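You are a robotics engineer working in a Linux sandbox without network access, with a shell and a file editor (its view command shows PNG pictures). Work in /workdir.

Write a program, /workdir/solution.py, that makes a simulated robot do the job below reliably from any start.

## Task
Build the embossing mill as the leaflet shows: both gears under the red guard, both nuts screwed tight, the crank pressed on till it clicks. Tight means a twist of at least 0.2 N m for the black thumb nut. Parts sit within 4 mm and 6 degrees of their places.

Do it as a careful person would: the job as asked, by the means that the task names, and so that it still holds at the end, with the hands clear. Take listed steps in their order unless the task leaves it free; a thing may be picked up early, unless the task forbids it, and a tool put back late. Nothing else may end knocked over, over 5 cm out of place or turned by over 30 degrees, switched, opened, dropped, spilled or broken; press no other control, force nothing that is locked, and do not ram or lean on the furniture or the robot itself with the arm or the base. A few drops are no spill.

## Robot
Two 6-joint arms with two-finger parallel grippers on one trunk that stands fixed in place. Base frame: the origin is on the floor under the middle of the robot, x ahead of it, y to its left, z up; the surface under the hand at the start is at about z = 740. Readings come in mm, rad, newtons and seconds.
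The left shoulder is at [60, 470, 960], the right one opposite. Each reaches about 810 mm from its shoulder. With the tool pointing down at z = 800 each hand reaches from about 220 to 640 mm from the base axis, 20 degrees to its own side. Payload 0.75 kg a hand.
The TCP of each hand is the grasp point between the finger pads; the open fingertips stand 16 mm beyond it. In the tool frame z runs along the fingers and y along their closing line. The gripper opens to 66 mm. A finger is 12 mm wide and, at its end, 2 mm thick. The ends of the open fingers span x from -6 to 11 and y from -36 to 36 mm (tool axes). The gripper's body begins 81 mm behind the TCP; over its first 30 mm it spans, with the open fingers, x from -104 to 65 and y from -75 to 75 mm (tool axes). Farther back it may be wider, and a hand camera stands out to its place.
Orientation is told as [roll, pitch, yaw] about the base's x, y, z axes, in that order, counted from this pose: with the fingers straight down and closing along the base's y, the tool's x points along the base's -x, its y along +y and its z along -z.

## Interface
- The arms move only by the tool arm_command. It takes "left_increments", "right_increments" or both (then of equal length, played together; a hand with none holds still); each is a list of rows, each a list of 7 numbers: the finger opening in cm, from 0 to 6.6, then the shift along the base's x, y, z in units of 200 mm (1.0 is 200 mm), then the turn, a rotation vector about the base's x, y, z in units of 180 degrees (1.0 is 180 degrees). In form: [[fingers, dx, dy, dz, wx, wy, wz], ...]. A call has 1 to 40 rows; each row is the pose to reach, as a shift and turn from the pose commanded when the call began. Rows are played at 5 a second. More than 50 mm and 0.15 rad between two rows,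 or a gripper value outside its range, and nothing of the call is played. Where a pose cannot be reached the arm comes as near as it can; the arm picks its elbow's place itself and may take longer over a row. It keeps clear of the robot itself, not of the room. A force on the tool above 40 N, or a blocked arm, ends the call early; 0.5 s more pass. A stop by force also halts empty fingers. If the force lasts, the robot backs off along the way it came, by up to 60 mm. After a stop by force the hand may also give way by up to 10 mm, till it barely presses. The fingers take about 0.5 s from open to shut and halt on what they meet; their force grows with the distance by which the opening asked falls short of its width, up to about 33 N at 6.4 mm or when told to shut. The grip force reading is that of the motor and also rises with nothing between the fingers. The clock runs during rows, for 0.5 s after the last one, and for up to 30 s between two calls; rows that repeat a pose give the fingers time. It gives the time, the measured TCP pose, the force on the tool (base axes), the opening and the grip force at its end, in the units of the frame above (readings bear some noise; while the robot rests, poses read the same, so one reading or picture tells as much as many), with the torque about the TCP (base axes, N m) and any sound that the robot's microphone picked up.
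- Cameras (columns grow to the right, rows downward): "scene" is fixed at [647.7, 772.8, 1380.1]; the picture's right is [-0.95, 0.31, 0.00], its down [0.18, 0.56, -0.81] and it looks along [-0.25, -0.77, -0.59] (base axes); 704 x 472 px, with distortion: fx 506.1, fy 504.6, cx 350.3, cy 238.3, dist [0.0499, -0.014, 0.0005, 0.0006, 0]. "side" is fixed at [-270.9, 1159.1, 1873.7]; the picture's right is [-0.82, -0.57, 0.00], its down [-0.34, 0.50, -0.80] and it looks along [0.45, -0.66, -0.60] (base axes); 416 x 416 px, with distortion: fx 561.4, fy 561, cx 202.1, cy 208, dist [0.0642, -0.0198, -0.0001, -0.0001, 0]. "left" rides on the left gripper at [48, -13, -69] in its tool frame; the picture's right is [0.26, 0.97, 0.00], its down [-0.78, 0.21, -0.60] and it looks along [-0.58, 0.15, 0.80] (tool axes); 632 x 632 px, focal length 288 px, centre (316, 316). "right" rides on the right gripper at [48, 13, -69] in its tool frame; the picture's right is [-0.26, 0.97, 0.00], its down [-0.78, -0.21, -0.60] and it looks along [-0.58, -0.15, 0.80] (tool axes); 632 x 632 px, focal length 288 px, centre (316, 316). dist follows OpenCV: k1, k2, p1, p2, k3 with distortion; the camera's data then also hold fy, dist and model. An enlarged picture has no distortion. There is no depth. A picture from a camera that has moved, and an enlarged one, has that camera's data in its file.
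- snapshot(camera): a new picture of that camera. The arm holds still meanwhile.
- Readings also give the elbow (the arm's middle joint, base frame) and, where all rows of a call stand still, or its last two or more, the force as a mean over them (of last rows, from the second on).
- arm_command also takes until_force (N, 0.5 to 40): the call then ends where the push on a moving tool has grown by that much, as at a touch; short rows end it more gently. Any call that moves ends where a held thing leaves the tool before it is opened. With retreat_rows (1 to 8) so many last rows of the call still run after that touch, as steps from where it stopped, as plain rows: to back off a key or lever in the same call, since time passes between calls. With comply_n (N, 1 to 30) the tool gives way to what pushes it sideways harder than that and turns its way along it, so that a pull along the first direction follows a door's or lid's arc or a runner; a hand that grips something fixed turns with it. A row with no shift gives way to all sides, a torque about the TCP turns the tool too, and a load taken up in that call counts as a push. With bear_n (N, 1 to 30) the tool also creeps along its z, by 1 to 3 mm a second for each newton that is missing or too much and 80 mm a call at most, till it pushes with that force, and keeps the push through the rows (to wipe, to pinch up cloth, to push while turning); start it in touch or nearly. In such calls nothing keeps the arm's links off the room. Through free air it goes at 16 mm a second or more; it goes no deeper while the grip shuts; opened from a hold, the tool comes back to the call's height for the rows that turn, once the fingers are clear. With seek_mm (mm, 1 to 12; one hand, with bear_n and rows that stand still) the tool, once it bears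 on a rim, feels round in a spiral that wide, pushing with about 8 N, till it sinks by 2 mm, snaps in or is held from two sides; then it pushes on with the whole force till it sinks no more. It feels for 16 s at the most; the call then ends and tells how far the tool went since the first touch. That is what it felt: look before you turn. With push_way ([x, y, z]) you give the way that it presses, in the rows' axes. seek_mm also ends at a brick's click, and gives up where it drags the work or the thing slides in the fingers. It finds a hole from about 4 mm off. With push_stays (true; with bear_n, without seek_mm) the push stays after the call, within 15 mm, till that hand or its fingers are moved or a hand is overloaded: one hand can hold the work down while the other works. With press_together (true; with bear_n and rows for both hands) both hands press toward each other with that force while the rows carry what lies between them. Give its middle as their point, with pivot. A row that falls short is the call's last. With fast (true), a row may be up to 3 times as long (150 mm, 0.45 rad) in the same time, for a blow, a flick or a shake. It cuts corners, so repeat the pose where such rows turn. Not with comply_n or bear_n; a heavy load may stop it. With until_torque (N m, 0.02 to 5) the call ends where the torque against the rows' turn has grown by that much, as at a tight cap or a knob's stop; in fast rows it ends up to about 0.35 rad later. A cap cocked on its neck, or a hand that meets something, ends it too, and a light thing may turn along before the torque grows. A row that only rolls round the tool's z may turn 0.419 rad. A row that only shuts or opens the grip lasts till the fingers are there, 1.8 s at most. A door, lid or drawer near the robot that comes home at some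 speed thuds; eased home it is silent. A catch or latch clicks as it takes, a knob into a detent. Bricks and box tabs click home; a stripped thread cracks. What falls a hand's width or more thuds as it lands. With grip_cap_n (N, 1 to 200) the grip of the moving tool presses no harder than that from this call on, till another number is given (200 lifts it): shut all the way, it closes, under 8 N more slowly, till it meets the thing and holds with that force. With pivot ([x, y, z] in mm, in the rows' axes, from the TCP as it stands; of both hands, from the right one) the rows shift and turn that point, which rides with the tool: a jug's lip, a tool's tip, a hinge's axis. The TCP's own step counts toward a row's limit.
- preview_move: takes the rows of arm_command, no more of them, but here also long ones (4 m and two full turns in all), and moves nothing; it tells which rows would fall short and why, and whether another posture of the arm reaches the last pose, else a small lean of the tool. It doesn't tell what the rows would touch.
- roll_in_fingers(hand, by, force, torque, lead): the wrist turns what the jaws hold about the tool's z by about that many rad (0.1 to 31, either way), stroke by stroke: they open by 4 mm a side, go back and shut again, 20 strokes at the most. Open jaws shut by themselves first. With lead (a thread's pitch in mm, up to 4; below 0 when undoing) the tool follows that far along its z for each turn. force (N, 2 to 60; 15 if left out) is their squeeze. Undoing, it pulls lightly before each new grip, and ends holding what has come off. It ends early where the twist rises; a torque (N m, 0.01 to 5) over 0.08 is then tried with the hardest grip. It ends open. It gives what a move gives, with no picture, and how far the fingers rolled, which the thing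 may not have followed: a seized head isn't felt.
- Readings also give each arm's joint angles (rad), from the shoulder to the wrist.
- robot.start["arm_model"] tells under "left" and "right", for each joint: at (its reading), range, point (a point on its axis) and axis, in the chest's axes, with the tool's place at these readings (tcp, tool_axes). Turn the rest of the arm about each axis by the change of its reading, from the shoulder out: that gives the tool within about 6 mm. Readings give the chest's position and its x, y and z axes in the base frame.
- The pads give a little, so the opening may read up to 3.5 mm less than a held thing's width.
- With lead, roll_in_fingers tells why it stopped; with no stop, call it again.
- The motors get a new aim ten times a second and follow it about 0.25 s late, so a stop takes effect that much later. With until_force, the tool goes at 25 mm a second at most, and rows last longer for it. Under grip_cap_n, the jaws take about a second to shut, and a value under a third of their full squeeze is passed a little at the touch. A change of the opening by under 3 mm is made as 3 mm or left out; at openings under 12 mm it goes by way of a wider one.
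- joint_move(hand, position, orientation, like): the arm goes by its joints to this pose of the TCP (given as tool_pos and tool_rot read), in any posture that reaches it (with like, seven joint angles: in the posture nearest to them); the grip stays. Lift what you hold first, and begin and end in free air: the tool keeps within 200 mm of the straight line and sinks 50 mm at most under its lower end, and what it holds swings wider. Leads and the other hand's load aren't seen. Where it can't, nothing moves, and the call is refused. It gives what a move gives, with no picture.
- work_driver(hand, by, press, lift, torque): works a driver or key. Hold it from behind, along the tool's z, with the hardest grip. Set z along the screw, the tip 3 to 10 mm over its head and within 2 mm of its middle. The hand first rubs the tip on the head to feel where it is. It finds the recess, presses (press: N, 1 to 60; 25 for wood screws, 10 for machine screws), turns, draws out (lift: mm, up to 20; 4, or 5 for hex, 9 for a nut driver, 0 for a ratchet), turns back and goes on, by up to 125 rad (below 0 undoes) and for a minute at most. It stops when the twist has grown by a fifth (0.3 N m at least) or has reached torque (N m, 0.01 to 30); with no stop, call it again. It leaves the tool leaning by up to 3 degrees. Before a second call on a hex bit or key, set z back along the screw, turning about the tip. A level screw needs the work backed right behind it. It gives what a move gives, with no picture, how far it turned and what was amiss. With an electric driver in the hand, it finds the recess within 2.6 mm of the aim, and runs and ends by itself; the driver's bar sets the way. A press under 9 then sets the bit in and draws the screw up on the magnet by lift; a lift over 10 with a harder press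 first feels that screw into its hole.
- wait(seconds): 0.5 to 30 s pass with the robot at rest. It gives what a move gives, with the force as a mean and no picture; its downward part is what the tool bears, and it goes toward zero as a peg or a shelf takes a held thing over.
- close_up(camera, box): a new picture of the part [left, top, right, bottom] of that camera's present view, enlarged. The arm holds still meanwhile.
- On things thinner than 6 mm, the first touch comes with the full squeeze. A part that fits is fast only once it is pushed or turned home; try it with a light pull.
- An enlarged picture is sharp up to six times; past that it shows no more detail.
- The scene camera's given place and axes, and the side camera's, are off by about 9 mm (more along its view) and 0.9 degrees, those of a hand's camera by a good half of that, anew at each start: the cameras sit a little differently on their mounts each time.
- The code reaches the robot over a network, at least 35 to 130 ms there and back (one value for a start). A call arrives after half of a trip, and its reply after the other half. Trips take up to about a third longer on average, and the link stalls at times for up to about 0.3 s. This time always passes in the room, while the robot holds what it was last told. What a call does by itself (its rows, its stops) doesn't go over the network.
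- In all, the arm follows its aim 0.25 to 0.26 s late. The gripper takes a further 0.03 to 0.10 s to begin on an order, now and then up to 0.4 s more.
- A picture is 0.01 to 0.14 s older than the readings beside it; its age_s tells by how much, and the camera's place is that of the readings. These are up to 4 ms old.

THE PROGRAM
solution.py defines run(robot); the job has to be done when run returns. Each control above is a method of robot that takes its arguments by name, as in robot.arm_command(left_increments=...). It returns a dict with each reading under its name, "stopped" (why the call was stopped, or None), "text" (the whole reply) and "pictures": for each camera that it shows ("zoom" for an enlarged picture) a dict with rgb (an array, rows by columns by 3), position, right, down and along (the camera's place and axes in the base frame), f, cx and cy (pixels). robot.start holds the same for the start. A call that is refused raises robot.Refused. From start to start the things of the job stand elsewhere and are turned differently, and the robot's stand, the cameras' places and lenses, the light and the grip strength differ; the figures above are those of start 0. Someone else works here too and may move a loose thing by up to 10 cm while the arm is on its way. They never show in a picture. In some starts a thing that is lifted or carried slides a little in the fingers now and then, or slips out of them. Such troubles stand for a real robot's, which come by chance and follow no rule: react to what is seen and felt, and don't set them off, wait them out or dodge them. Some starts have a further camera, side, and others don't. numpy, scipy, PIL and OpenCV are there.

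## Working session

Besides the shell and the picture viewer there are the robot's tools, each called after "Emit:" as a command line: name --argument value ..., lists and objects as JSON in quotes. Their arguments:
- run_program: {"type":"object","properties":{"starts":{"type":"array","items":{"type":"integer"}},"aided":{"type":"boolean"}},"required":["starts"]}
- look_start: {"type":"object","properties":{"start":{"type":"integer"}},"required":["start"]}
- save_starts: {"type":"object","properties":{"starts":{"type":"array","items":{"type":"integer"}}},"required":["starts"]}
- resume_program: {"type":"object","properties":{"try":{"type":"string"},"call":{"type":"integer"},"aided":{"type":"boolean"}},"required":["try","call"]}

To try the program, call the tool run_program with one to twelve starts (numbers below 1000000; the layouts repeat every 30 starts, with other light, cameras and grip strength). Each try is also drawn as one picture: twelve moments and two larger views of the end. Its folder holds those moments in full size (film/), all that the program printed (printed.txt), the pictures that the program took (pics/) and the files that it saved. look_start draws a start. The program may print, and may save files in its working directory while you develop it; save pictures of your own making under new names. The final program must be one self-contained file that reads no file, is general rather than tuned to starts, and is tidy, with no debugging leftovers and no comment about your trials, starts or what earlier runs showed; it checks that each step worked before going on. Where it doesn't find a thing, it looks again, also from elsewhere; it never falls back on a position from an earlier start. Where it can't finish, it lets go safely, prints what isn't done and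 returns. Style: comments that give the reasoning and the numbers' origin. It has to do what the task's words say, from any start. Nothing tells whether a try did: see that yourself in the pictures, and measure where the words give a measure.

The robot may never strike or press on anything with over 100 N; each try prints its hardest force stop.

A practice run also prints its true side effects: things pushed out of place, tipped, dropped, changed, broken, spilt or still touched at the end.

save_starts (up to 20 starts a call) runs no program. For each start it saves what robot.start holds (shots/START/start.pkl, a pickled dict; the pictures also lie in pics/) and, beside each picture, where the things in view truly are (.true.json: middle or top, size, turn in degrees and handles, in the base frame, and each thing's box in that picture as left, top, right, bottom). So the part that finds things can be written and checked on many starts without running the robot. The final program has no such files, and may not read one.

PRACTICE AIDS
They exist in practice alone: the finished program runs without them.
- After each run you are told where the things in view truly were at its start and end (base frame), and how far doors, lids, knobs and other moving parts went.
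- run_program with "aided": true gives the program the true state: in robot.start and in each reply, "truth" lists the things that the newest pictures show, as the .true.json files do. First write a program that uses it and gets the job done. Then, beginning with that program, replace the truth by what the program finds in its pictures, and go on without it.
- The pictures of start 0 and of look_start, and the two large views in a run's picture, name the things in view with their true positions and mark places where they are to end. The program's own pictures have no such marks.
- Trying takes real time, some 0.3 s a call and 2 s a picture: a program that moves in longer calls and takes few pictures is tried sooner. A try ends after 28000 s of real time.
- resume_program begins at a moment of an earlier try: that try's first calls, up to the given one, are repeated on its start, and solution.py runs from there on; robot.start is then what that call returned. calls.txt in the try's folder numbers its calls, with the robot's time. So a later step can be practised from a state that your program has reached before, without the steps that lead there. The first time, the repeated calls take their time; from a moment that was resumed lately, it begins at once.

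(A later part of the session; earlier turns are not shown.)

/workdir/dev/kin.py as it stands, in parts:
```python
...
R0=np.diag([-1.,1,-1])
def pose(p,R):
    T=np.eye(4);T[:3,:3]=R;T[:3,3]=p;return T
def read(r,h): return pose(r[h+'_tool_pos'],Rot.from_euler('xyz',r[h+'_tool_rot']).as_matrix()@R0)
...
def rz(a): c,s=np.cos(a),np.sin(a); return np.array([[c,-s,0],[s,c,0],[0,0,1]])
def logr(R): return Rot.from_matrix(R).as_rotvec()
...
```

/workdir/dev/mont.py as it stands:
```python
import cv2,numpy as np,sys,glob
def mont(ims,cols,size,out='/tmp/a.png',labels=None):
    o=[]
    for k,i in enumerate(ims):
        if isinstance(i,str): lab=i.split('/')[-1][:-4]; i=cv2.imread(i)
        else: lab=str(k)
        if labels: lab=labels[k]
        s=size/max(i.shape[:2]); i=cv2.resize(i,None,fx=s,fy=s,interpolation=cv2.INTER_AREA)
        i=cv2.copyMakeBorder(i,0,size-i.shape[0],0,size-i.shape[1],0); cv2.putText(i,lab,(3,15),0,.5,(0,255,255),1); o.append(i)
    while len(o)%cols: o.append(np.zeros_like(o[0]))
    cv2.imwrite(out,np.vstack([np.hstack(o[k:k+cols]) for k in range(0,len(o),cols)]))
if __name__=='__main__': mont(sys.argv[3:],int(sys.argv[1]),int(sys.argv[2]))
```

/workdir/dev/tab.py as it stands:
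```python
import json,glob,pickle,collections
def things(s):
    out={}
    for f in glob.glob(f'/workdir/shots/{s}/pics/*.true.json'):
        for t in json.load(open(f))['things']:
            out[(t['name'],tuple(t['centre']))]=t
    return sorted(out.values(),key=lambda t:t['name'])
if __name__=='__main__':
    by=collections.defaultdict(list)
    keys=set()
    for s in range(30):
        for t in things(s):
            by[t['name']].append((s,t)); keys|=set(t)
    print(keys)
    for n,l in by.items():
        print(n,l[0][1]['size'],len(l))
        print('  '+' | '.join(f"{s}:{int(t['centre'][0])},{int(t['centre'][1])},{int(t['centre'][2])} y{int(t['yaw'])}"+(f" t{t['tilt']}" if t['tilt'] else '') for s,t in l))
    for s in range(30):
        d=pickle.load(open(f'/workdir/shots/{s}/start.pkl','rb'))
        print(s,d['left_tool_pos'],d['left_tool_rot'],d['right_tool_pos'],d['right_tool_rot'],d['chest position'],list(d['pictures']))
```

View /tmp/b.png

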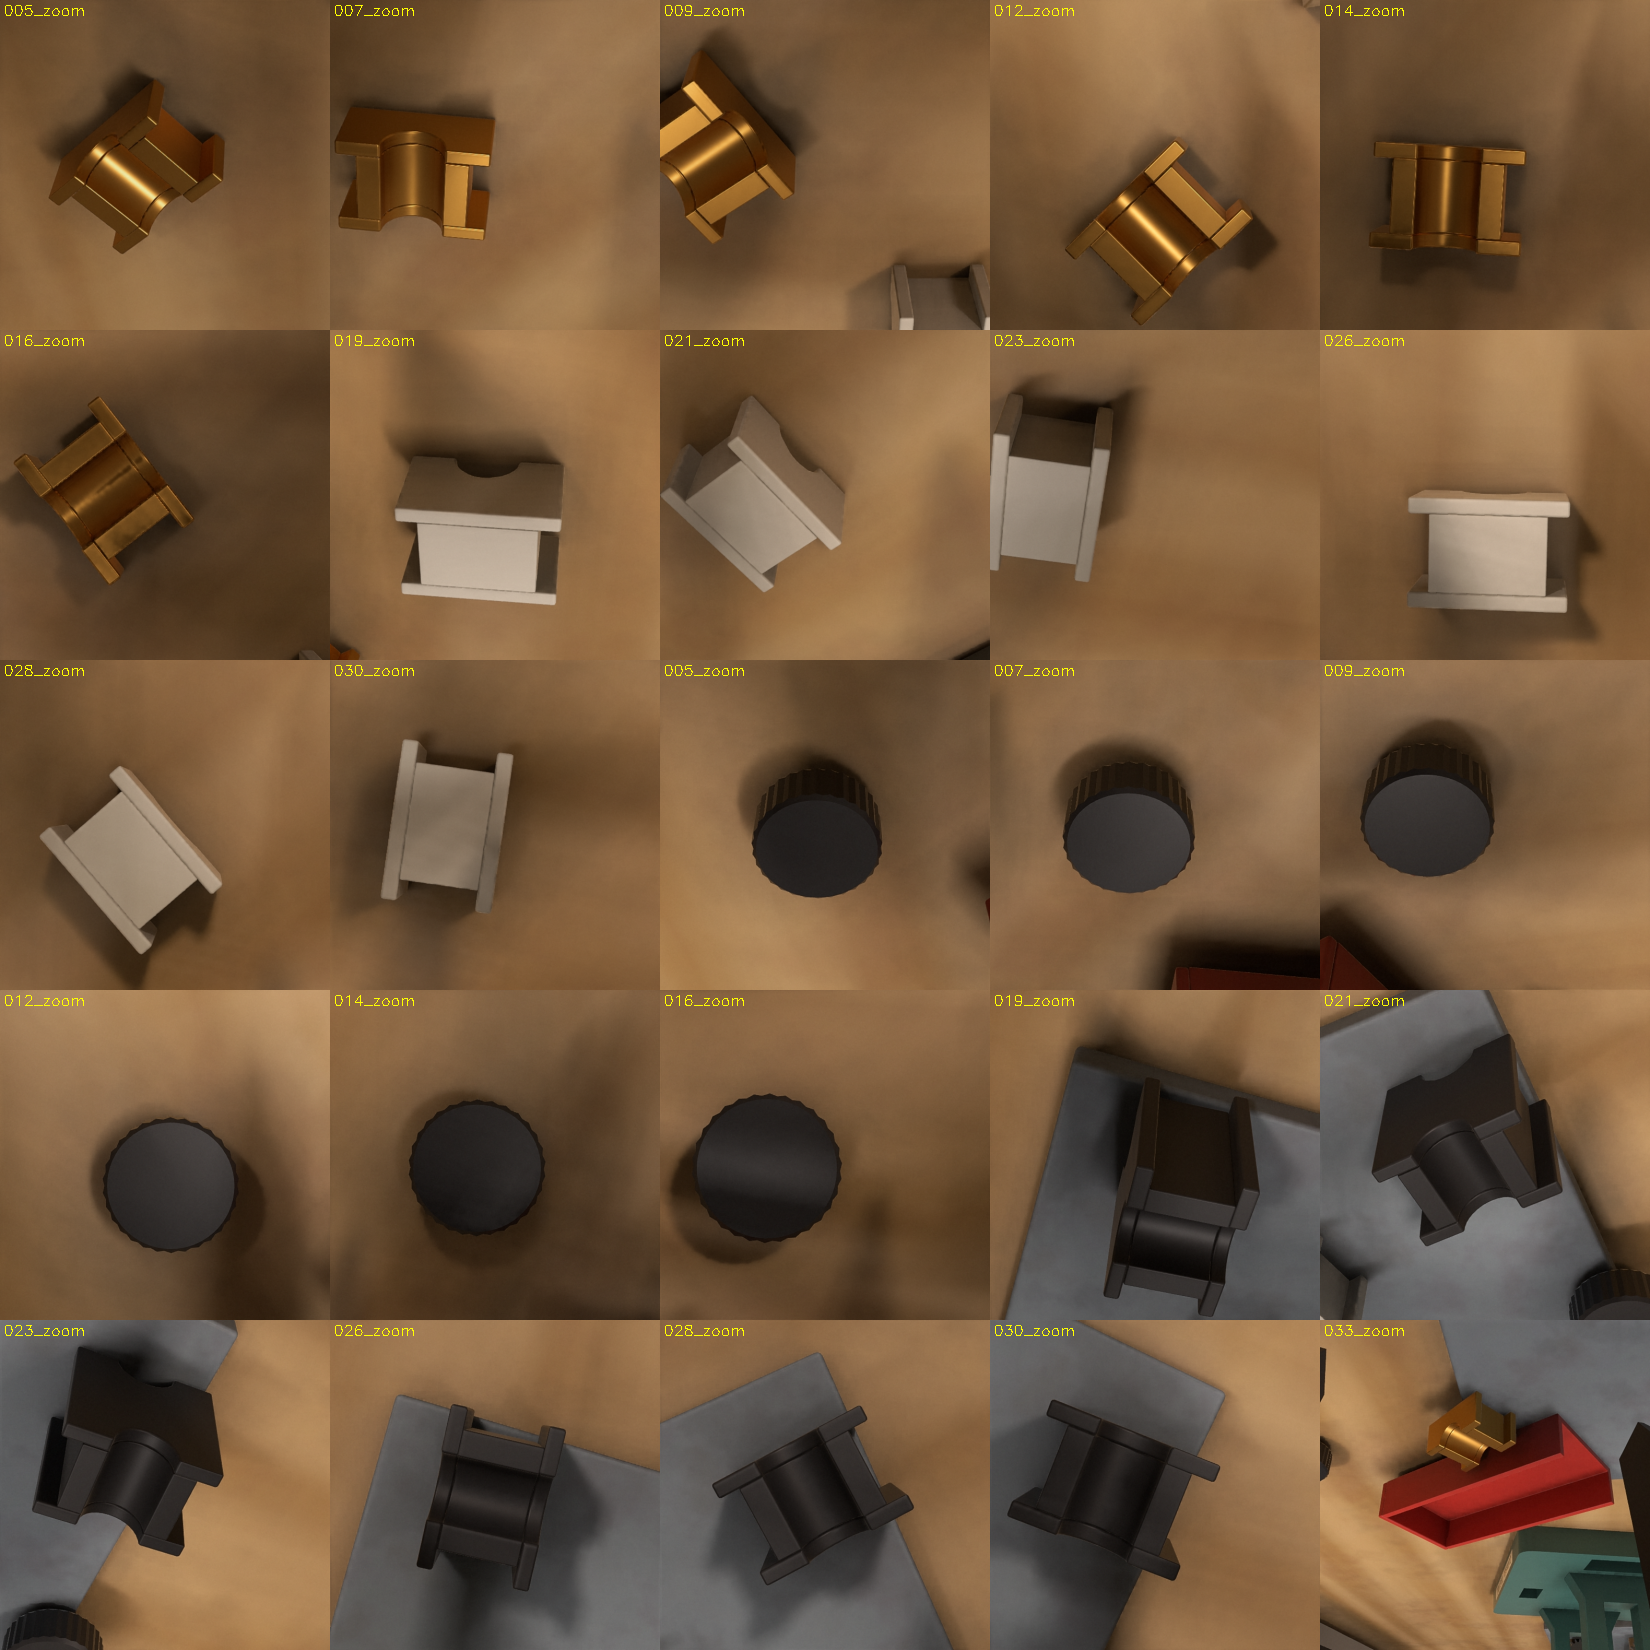

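View /tmp/a.png

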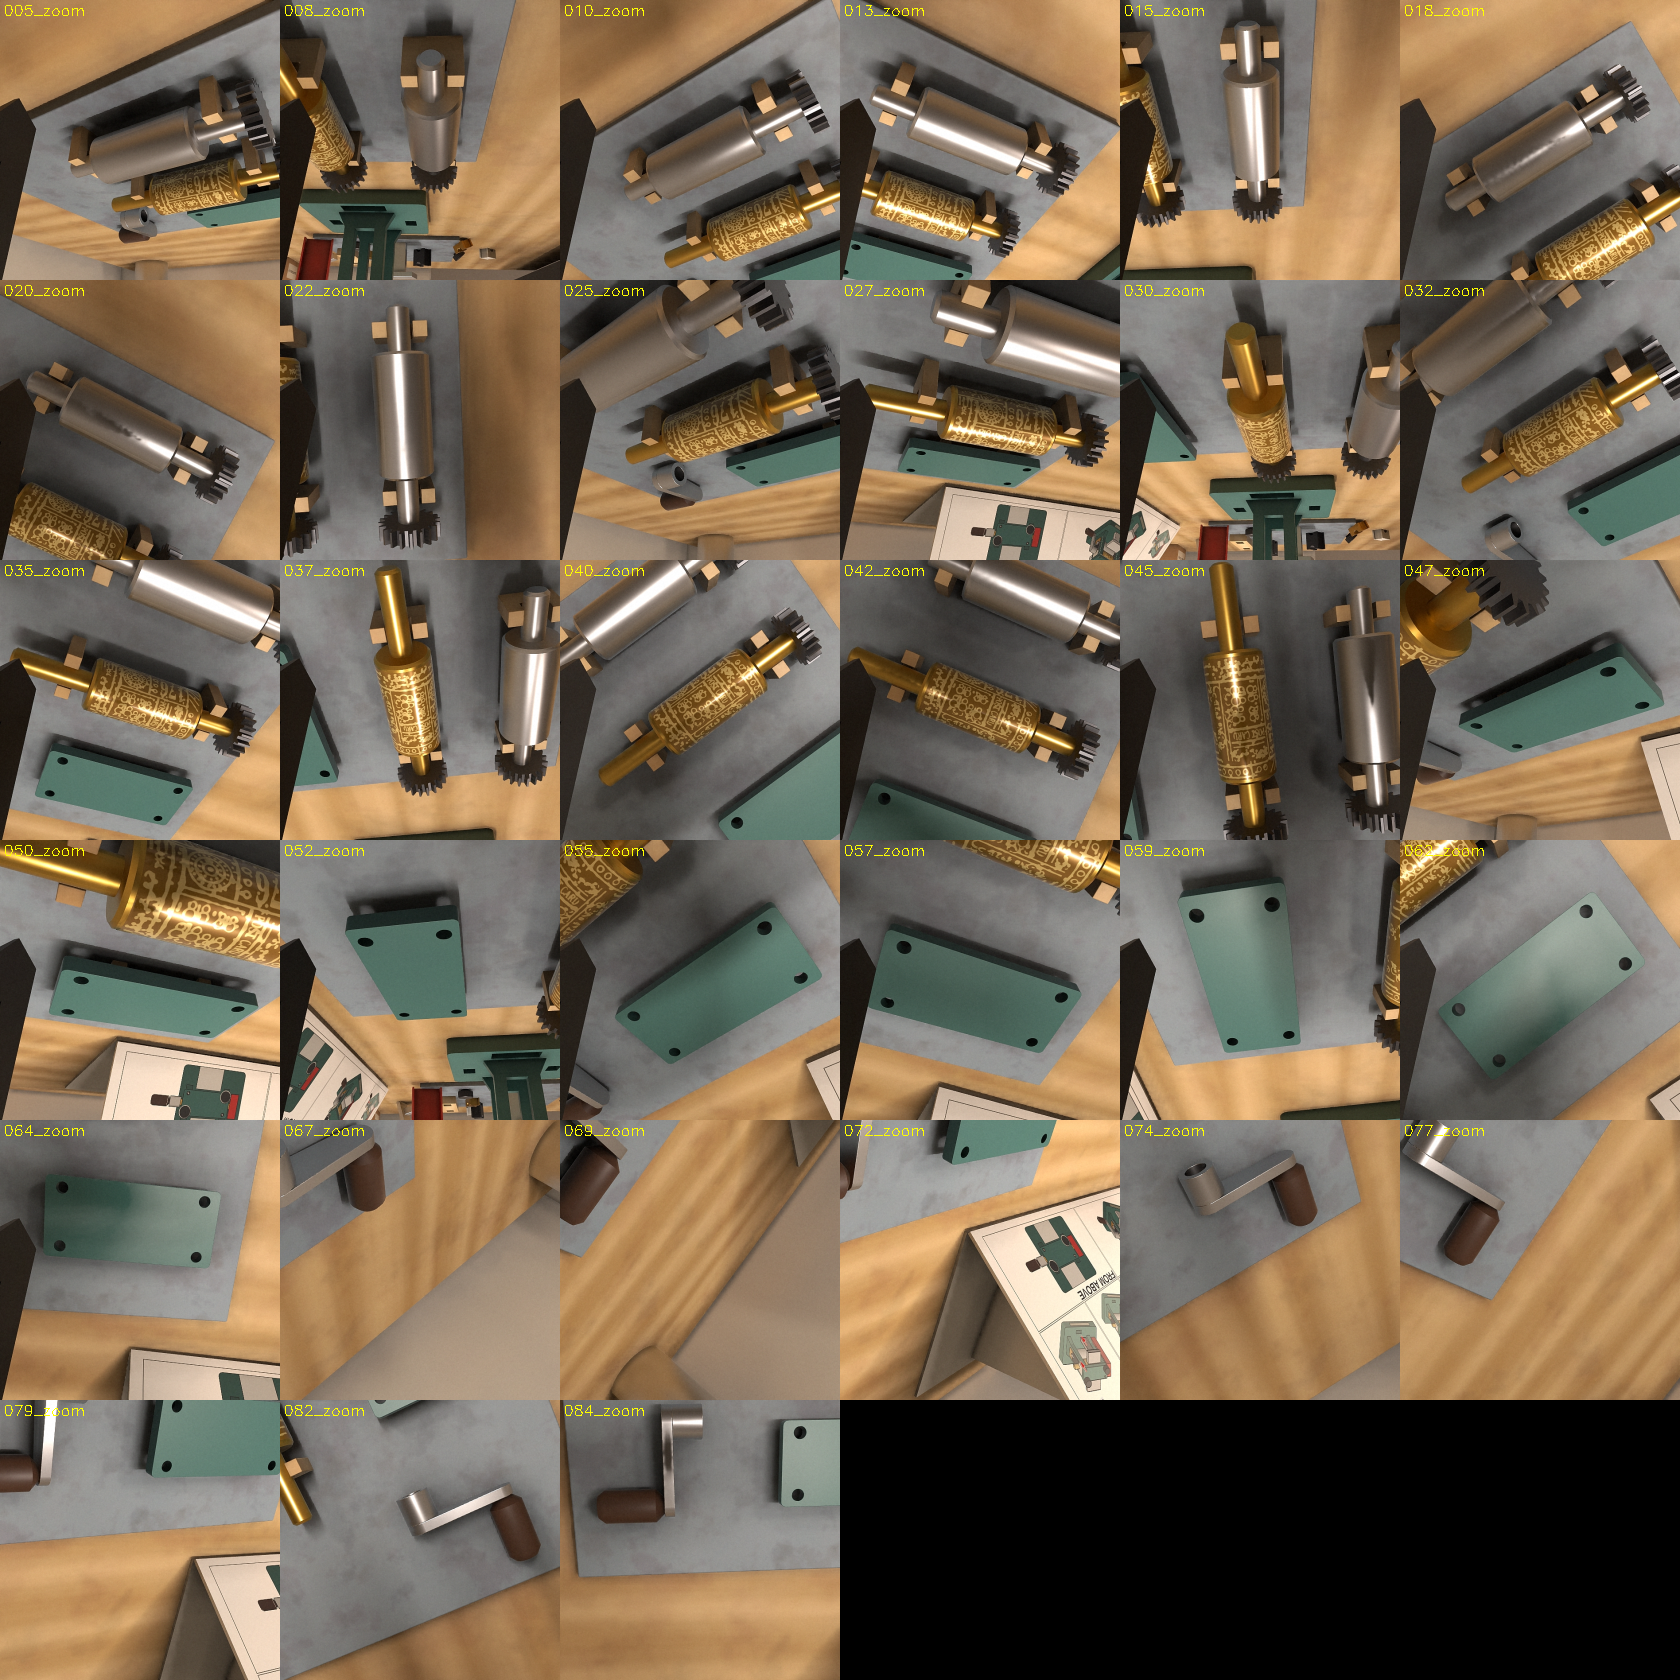

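```bash
cd /workdir
python3 dev/mont.py 6 280 $(ls runs/008_start26/pics/*zoom.png) $(ls runs/008_start20/pics/*zoom.png | tail -5) $(ls runs/008_start11/pics/*zoom.png | head -n -5) ; cp /tmp/a.png /tmp/b.png; python3 dev/mont.py 4 420 $(ls runs/008_start11/pics/*left.png | tail -4) $(ls runs/008_start11/pics/*right.png | tail -5)  $(ls runs/008_start11/pics/*zoom.png | tail -3)
```

```text
(no output)
```

View /tmp/b.png

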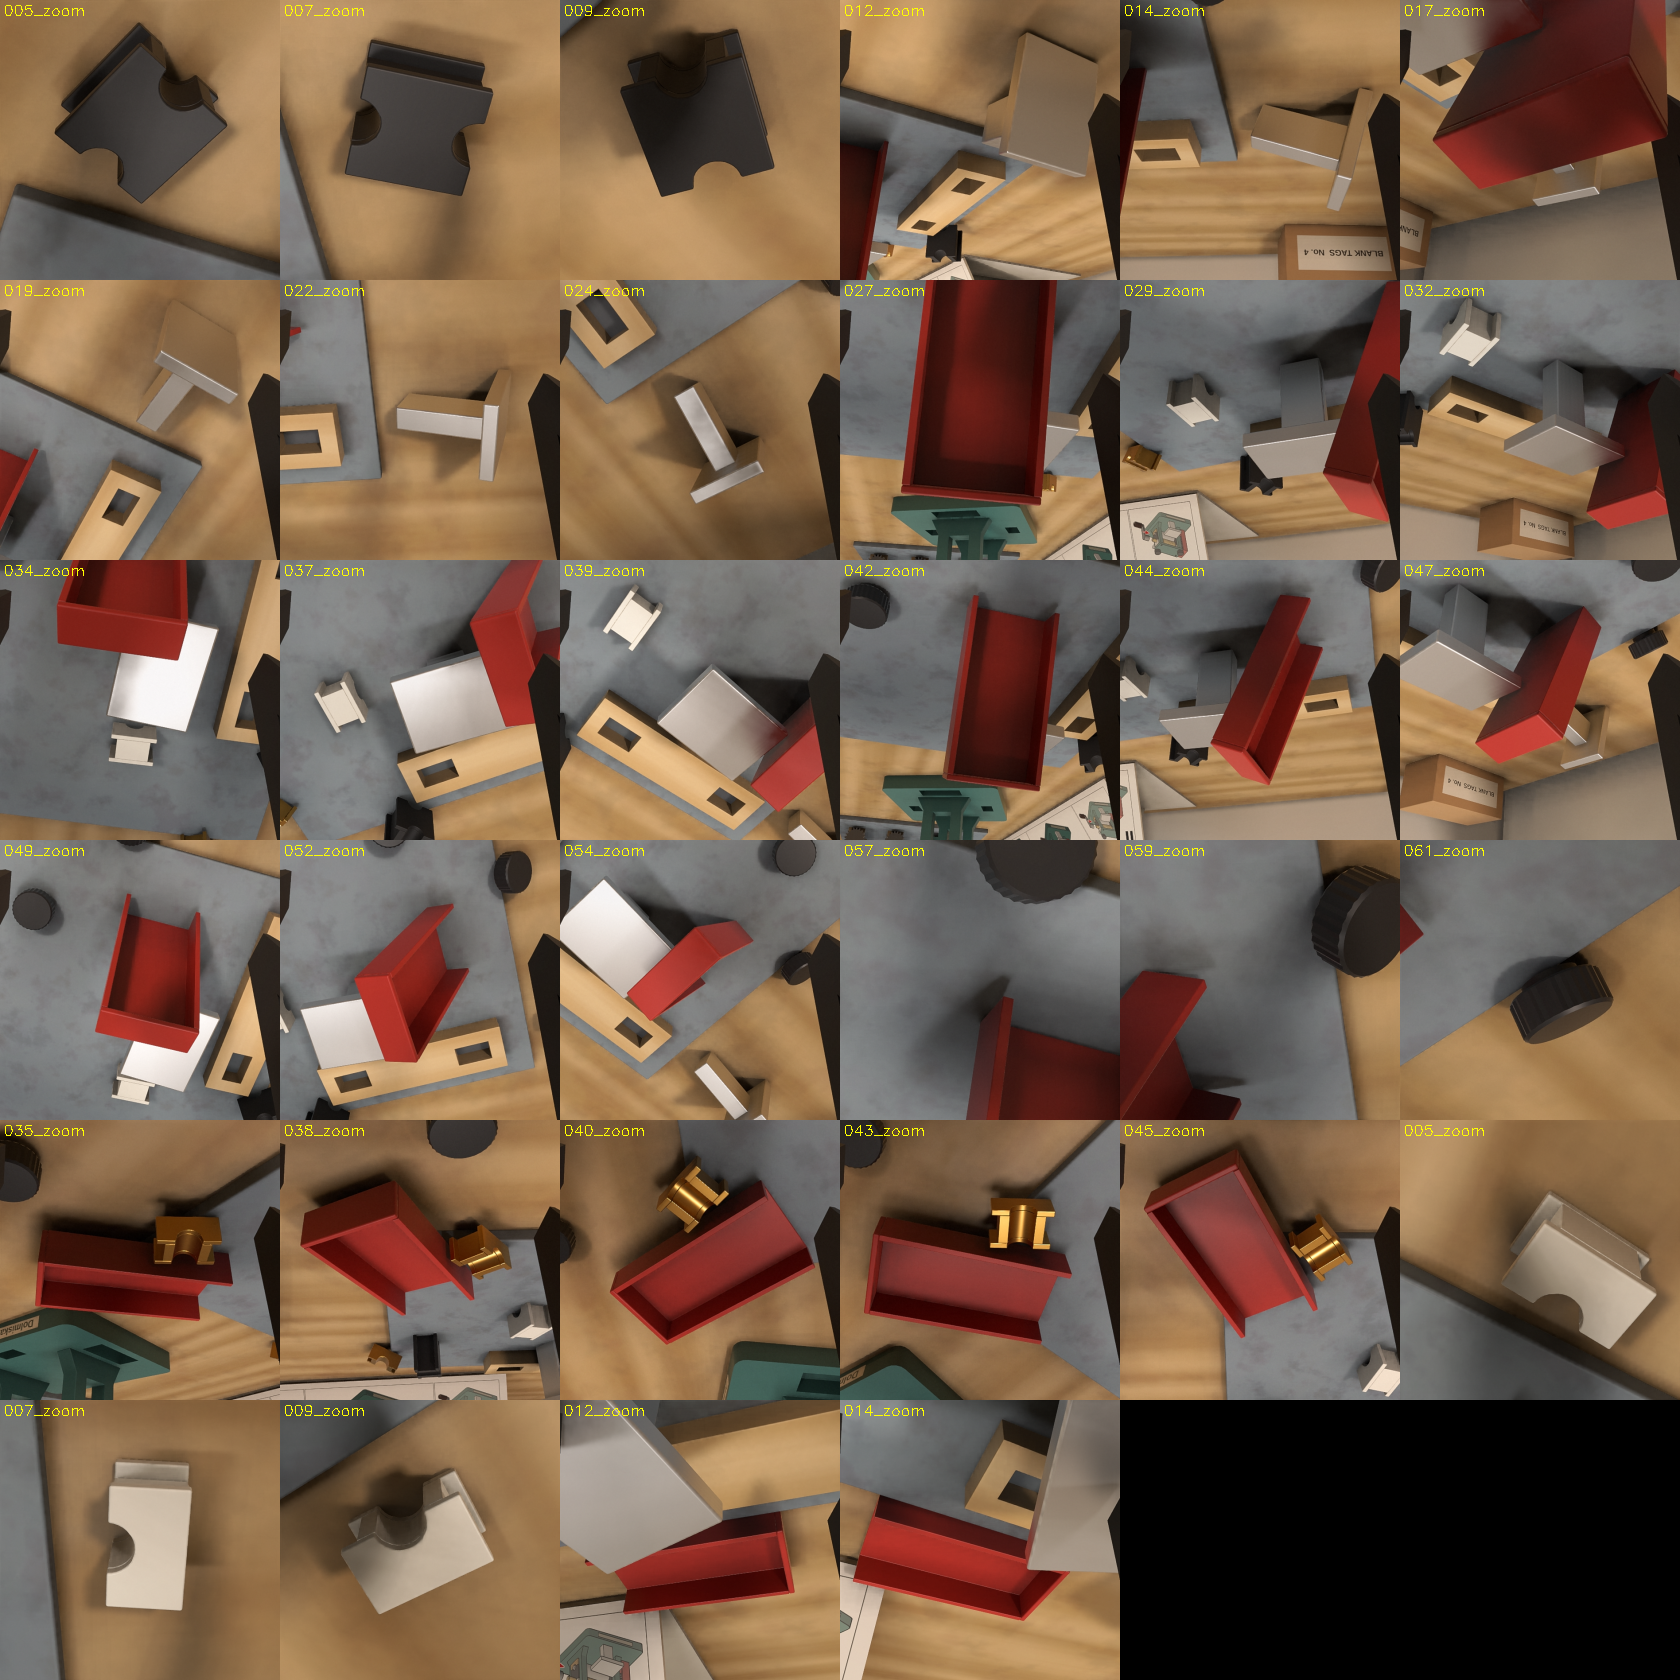

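View /tmp/a.png

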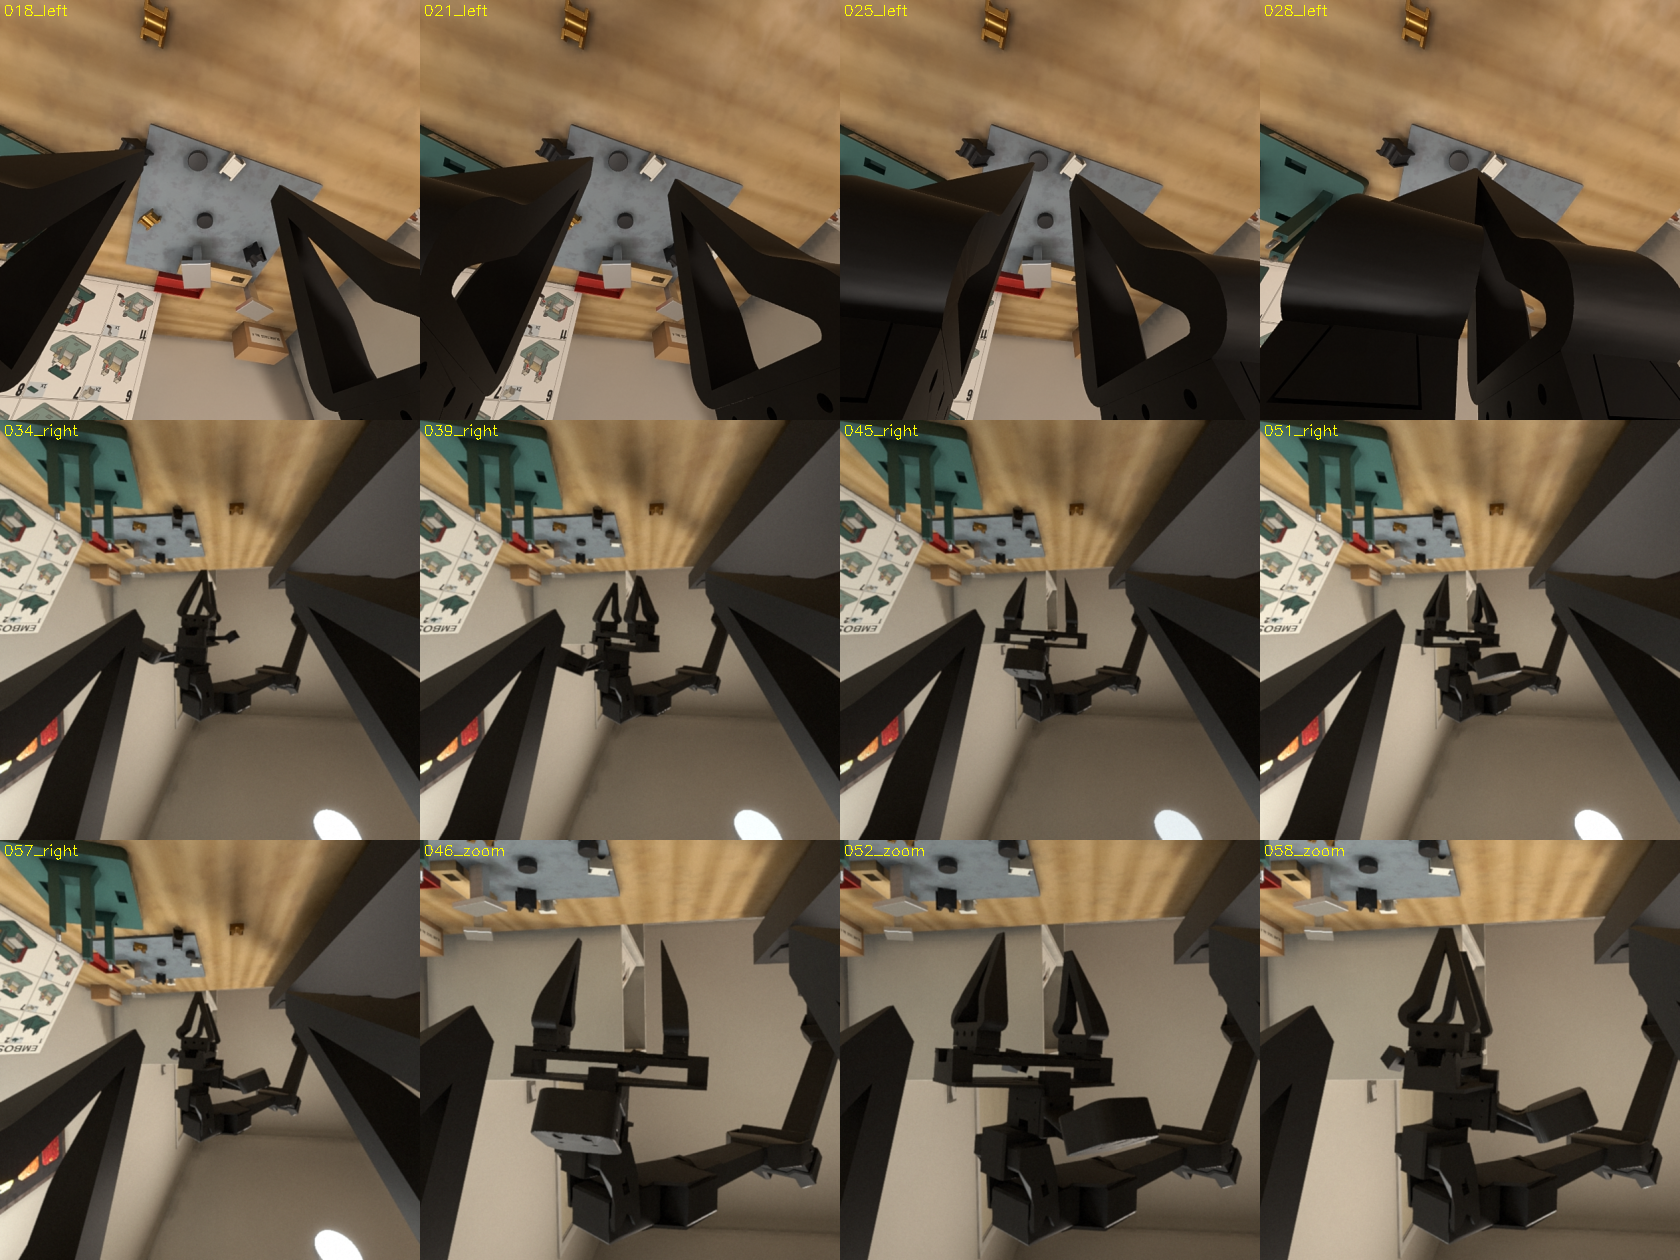

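```bash
cd /workdir
cat > solution.py <<'E'
import numpy as np, cv2, time, os, pickle, sys
sys.path.insert(0,'/workdir/dev')
from kin import *
def run(robot):
    h='left';cmd={}
    def base(r): 
        t=[t for t in robot.snapshot(camera='scene')['truth'] if 'base' in t['name']][0]; return t['centre'],t['yaw'],t['tilt']
    c,yaw,_=base(0); B=pose([c[0],c[1],740],rz(np.radians(yaw)))
    p=(B@[52,17,88,1])[:3]; R=rz(np.radians(yaw-90))@R0
    robot.joint_move(hand='right',position=[300,-350,1020],orientation=[0,0,0])
    robot.joint_move(hand=h,position=list(p+[0,0,90]),orientation=[0,0,np.radians(yaw-90)]); cmd[h]=pose(p+[0,0,90],R)
    def go(T,g,n=None,hold=0,**k):
        C=cmd[h]; d=T[:3,3]-C[:3,3]; w=logr(T[:3,:3]@C[:3,:3].T)
        n=n or int(max(np.linalg.norm(d)/20,np.linalg.norm(w)/.08))+1
        rows=[[g,*(d*i/n/200),*(w*i/n/np.pi)] for i in range(1,n+1)]; rows+=rows[-1:]*hold
        r=robot.arm_command(**{h+'_increments':rows},**k); cmd[h]=T.copy()
        print(np.round(read(r,h)[:3,3]-T[:3,3],1),r[h+'_wrist_force'],r[h+'_wrist_torque'],r[h+'_finger_gap'],r['stopped'],base(r))
    go(pose(p,R),4); robot.snapshot(camera=h)
    go(pose(p,R),0,hold=3); robot.snapshot(camera=h)
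    go(pose(p+[-30,30,0],R),0)
    R2=rz(.6)@R
    go(pose(p+[-30,30,0],R2),0)
    go(pose(p+[-80,-30,0],R2),0)
    go(pose(p+[-80,-30,30],R2),0)
    go(pose(p+[-80,-30,60],R2),0)
    go(pose(p+[-80,-30,0],R2),0)
    go(pose(p+[-80,-30,0],R2),4,hold=2)
    go(pose(p+[-80,-30,100],R2),4)
E
```

```text
(no output)
```

Emit:
run_program --starts '[8]' --aided true

```text
start 8: the program ran to its end; ended at 19 s after 25 calls; force stops 0; side effects: none; picture: runs/009_start8/film.png
truly, at the start (base frame, mm): mill base middle [406.0, 3.0, 798.0], turned 57.0 degrees; bronze bearing middle [305.0, 250.0, 747.0], turned 41.0 degrees; bronze bearing middle [478.0, 209.0, 755.0], turned -173.0 degrees; black spacer bearing middle [389.0, 275.0, 763.0], turned -82.0 degrees; black spacer bearing middle [532.0, 209.0, 763.0], turned 1.0 degrees; white top bearing middle [298.0, 138.0, 749.0], turned -93.0 degrees; white top bearing middle [447.0, 139.0, 757.0], turned -137.0 degrees; plain steel roller middle [401.0, -286.0, 769.0], turned -179.0 degrees; engraved brass roller middle [468.0, -293.0, 769.0], turned -179.0 degrees; top plate middle [555.0, -272.0, 760.0], turned -89.0 degrees; feed table middle [546.0, 439.0, 755.0], turned 10.0 degrees; feed table middle [518.0, 308.0, 778.0], turned -75.0 degrees; gear guard middle [592.0, 217.0, 765.0], turned 105.0 degrees; black thumb nut middle [411.0, 382.0, 755.0], turned -70.0 degrees; black thumb nut middle [473.0, 388.0, 755.0], turned -113.0 degrees; crank middle [557.0, -403.0, 758.0], turned 1.0 degrees
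truly, at the end (base frame, mm): mill base middle [395.0, 19.0, 798.0], turned 63.0 degrees; bronze bearing middle [305.0, 250.0, 747.0], turned 41.0 degrees; bronze bearing middle [478.0, 209.0, 755.0], turned -173.0 degrees; black spacer bearing middle [389.0, 275.0, 763.0], turned -82.0 degrees; black spacer bearing middle [532.0, 209.0, 763.0], turned 1.0 degrees; white top bearing middle [298.0, 138.0, 749.0], turned -93.0 degrees; white top bearing middle [447.0, 139.0, 757.0], turned -137.0 degrees; plain steel roller middle [401.0, -286.0, 769.0], turned -179.0 degrees; engraved brass roller middle [468.0, -293.0, 769.0], turned -179.0 degrees; top plate middle [555.0, -272.0, 760.0], turned -89.0 degrees; feed table middle [546.0, 439.0, 755.0], turned 10.0 degrees; feed table middle [518.0, 308.0, 778.0], turned -75.0 degrees; gear guard middle [592.0, 217.0, 765.0], turned 105.0 degrees; black thumb nut middle [411.0, 382.0, 755.0], turned -70.0 degrees; black thumb nut middle [473.0, 388.0, 755.0], turned -113.0 degrees; crank middle [557.0, -403.0, 758.0], turned 1.0 degrees
[-1.2  0.3 -3.8] [2.0, -2.2, 4.4] [0.28, 0.17, -0.04] 40.0 None ([406.0, 3.0, 798.0], 57.0, 0)
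[ 4.   6.5 -5.3] [2.6, 2.5, 8.2] [-0.02, 0.15, 0.09] 13.9 None ([406.0, 3.0, 798.0], 57.0, 0)
[ 9.  -1.2 -7.1] [22.1, -20.9, 0.2] [0.05, 0.16, 0.14] 14.2 None ([395.0, 19.0, 798.0], 63.0, 0)
[-7.2 -5.1 -9.4] [-3.6, 3.0, -0.7] [-0.12, -0.21, 0.02] 0.0 stopped in row 8 (left hand): the held thing left the tool; the commanded pose is now the measured one ([395.0, 19.0, 798.0], 63.0, 0)
[-4.7 -5.5 -4.3] [-8.2, 14.2, 1.5] [-0.31, -0.15, -0.02] 0.0 None ([395.0, 19.0, 798.0], 63.0, 0)
[ -7.1  -2.4 -25.3] [-0.3, 1.9, -6.3] [-0.31, -0.14, 0.01] 0.0 None ([395.0, 19.0, 798.0], 63.0, 0)
[ -7.   -2.7 -27.2] [-0.1, 1.1, -6.6] [-0.28, -0.14, -0.02] 0.0 None ([395.0, 19.0, 798.0], 63.0, 0)
[-4.9 -6.3 -0.1] [2.1, -2.5, 4.1] [0.28, 0.18, -0.02] 0.0 None ([395.0, 19.0, 798.0], 63.0, 0)
[-4.7 -6.4 -1.5] [1.6, -2.2, 3.3] [0.28, 0.21, 0.0] 40.0 None ([395.0, 19.0, 798.0], 63.0, 0)
[ -5.7  -5.1 -27.1] [-0.9, -0.6, -6.7] [-0.33, -0.14, -0.03] 40.0 None ([395.0, 19.0, 798.0], 63.0, 0)
```

```bash
cd /workdir; python3 dev/mont.py 2 560 $(ls runs/009_start8/pics/*left.png | tail -2) 
```

```text
(no output)
```

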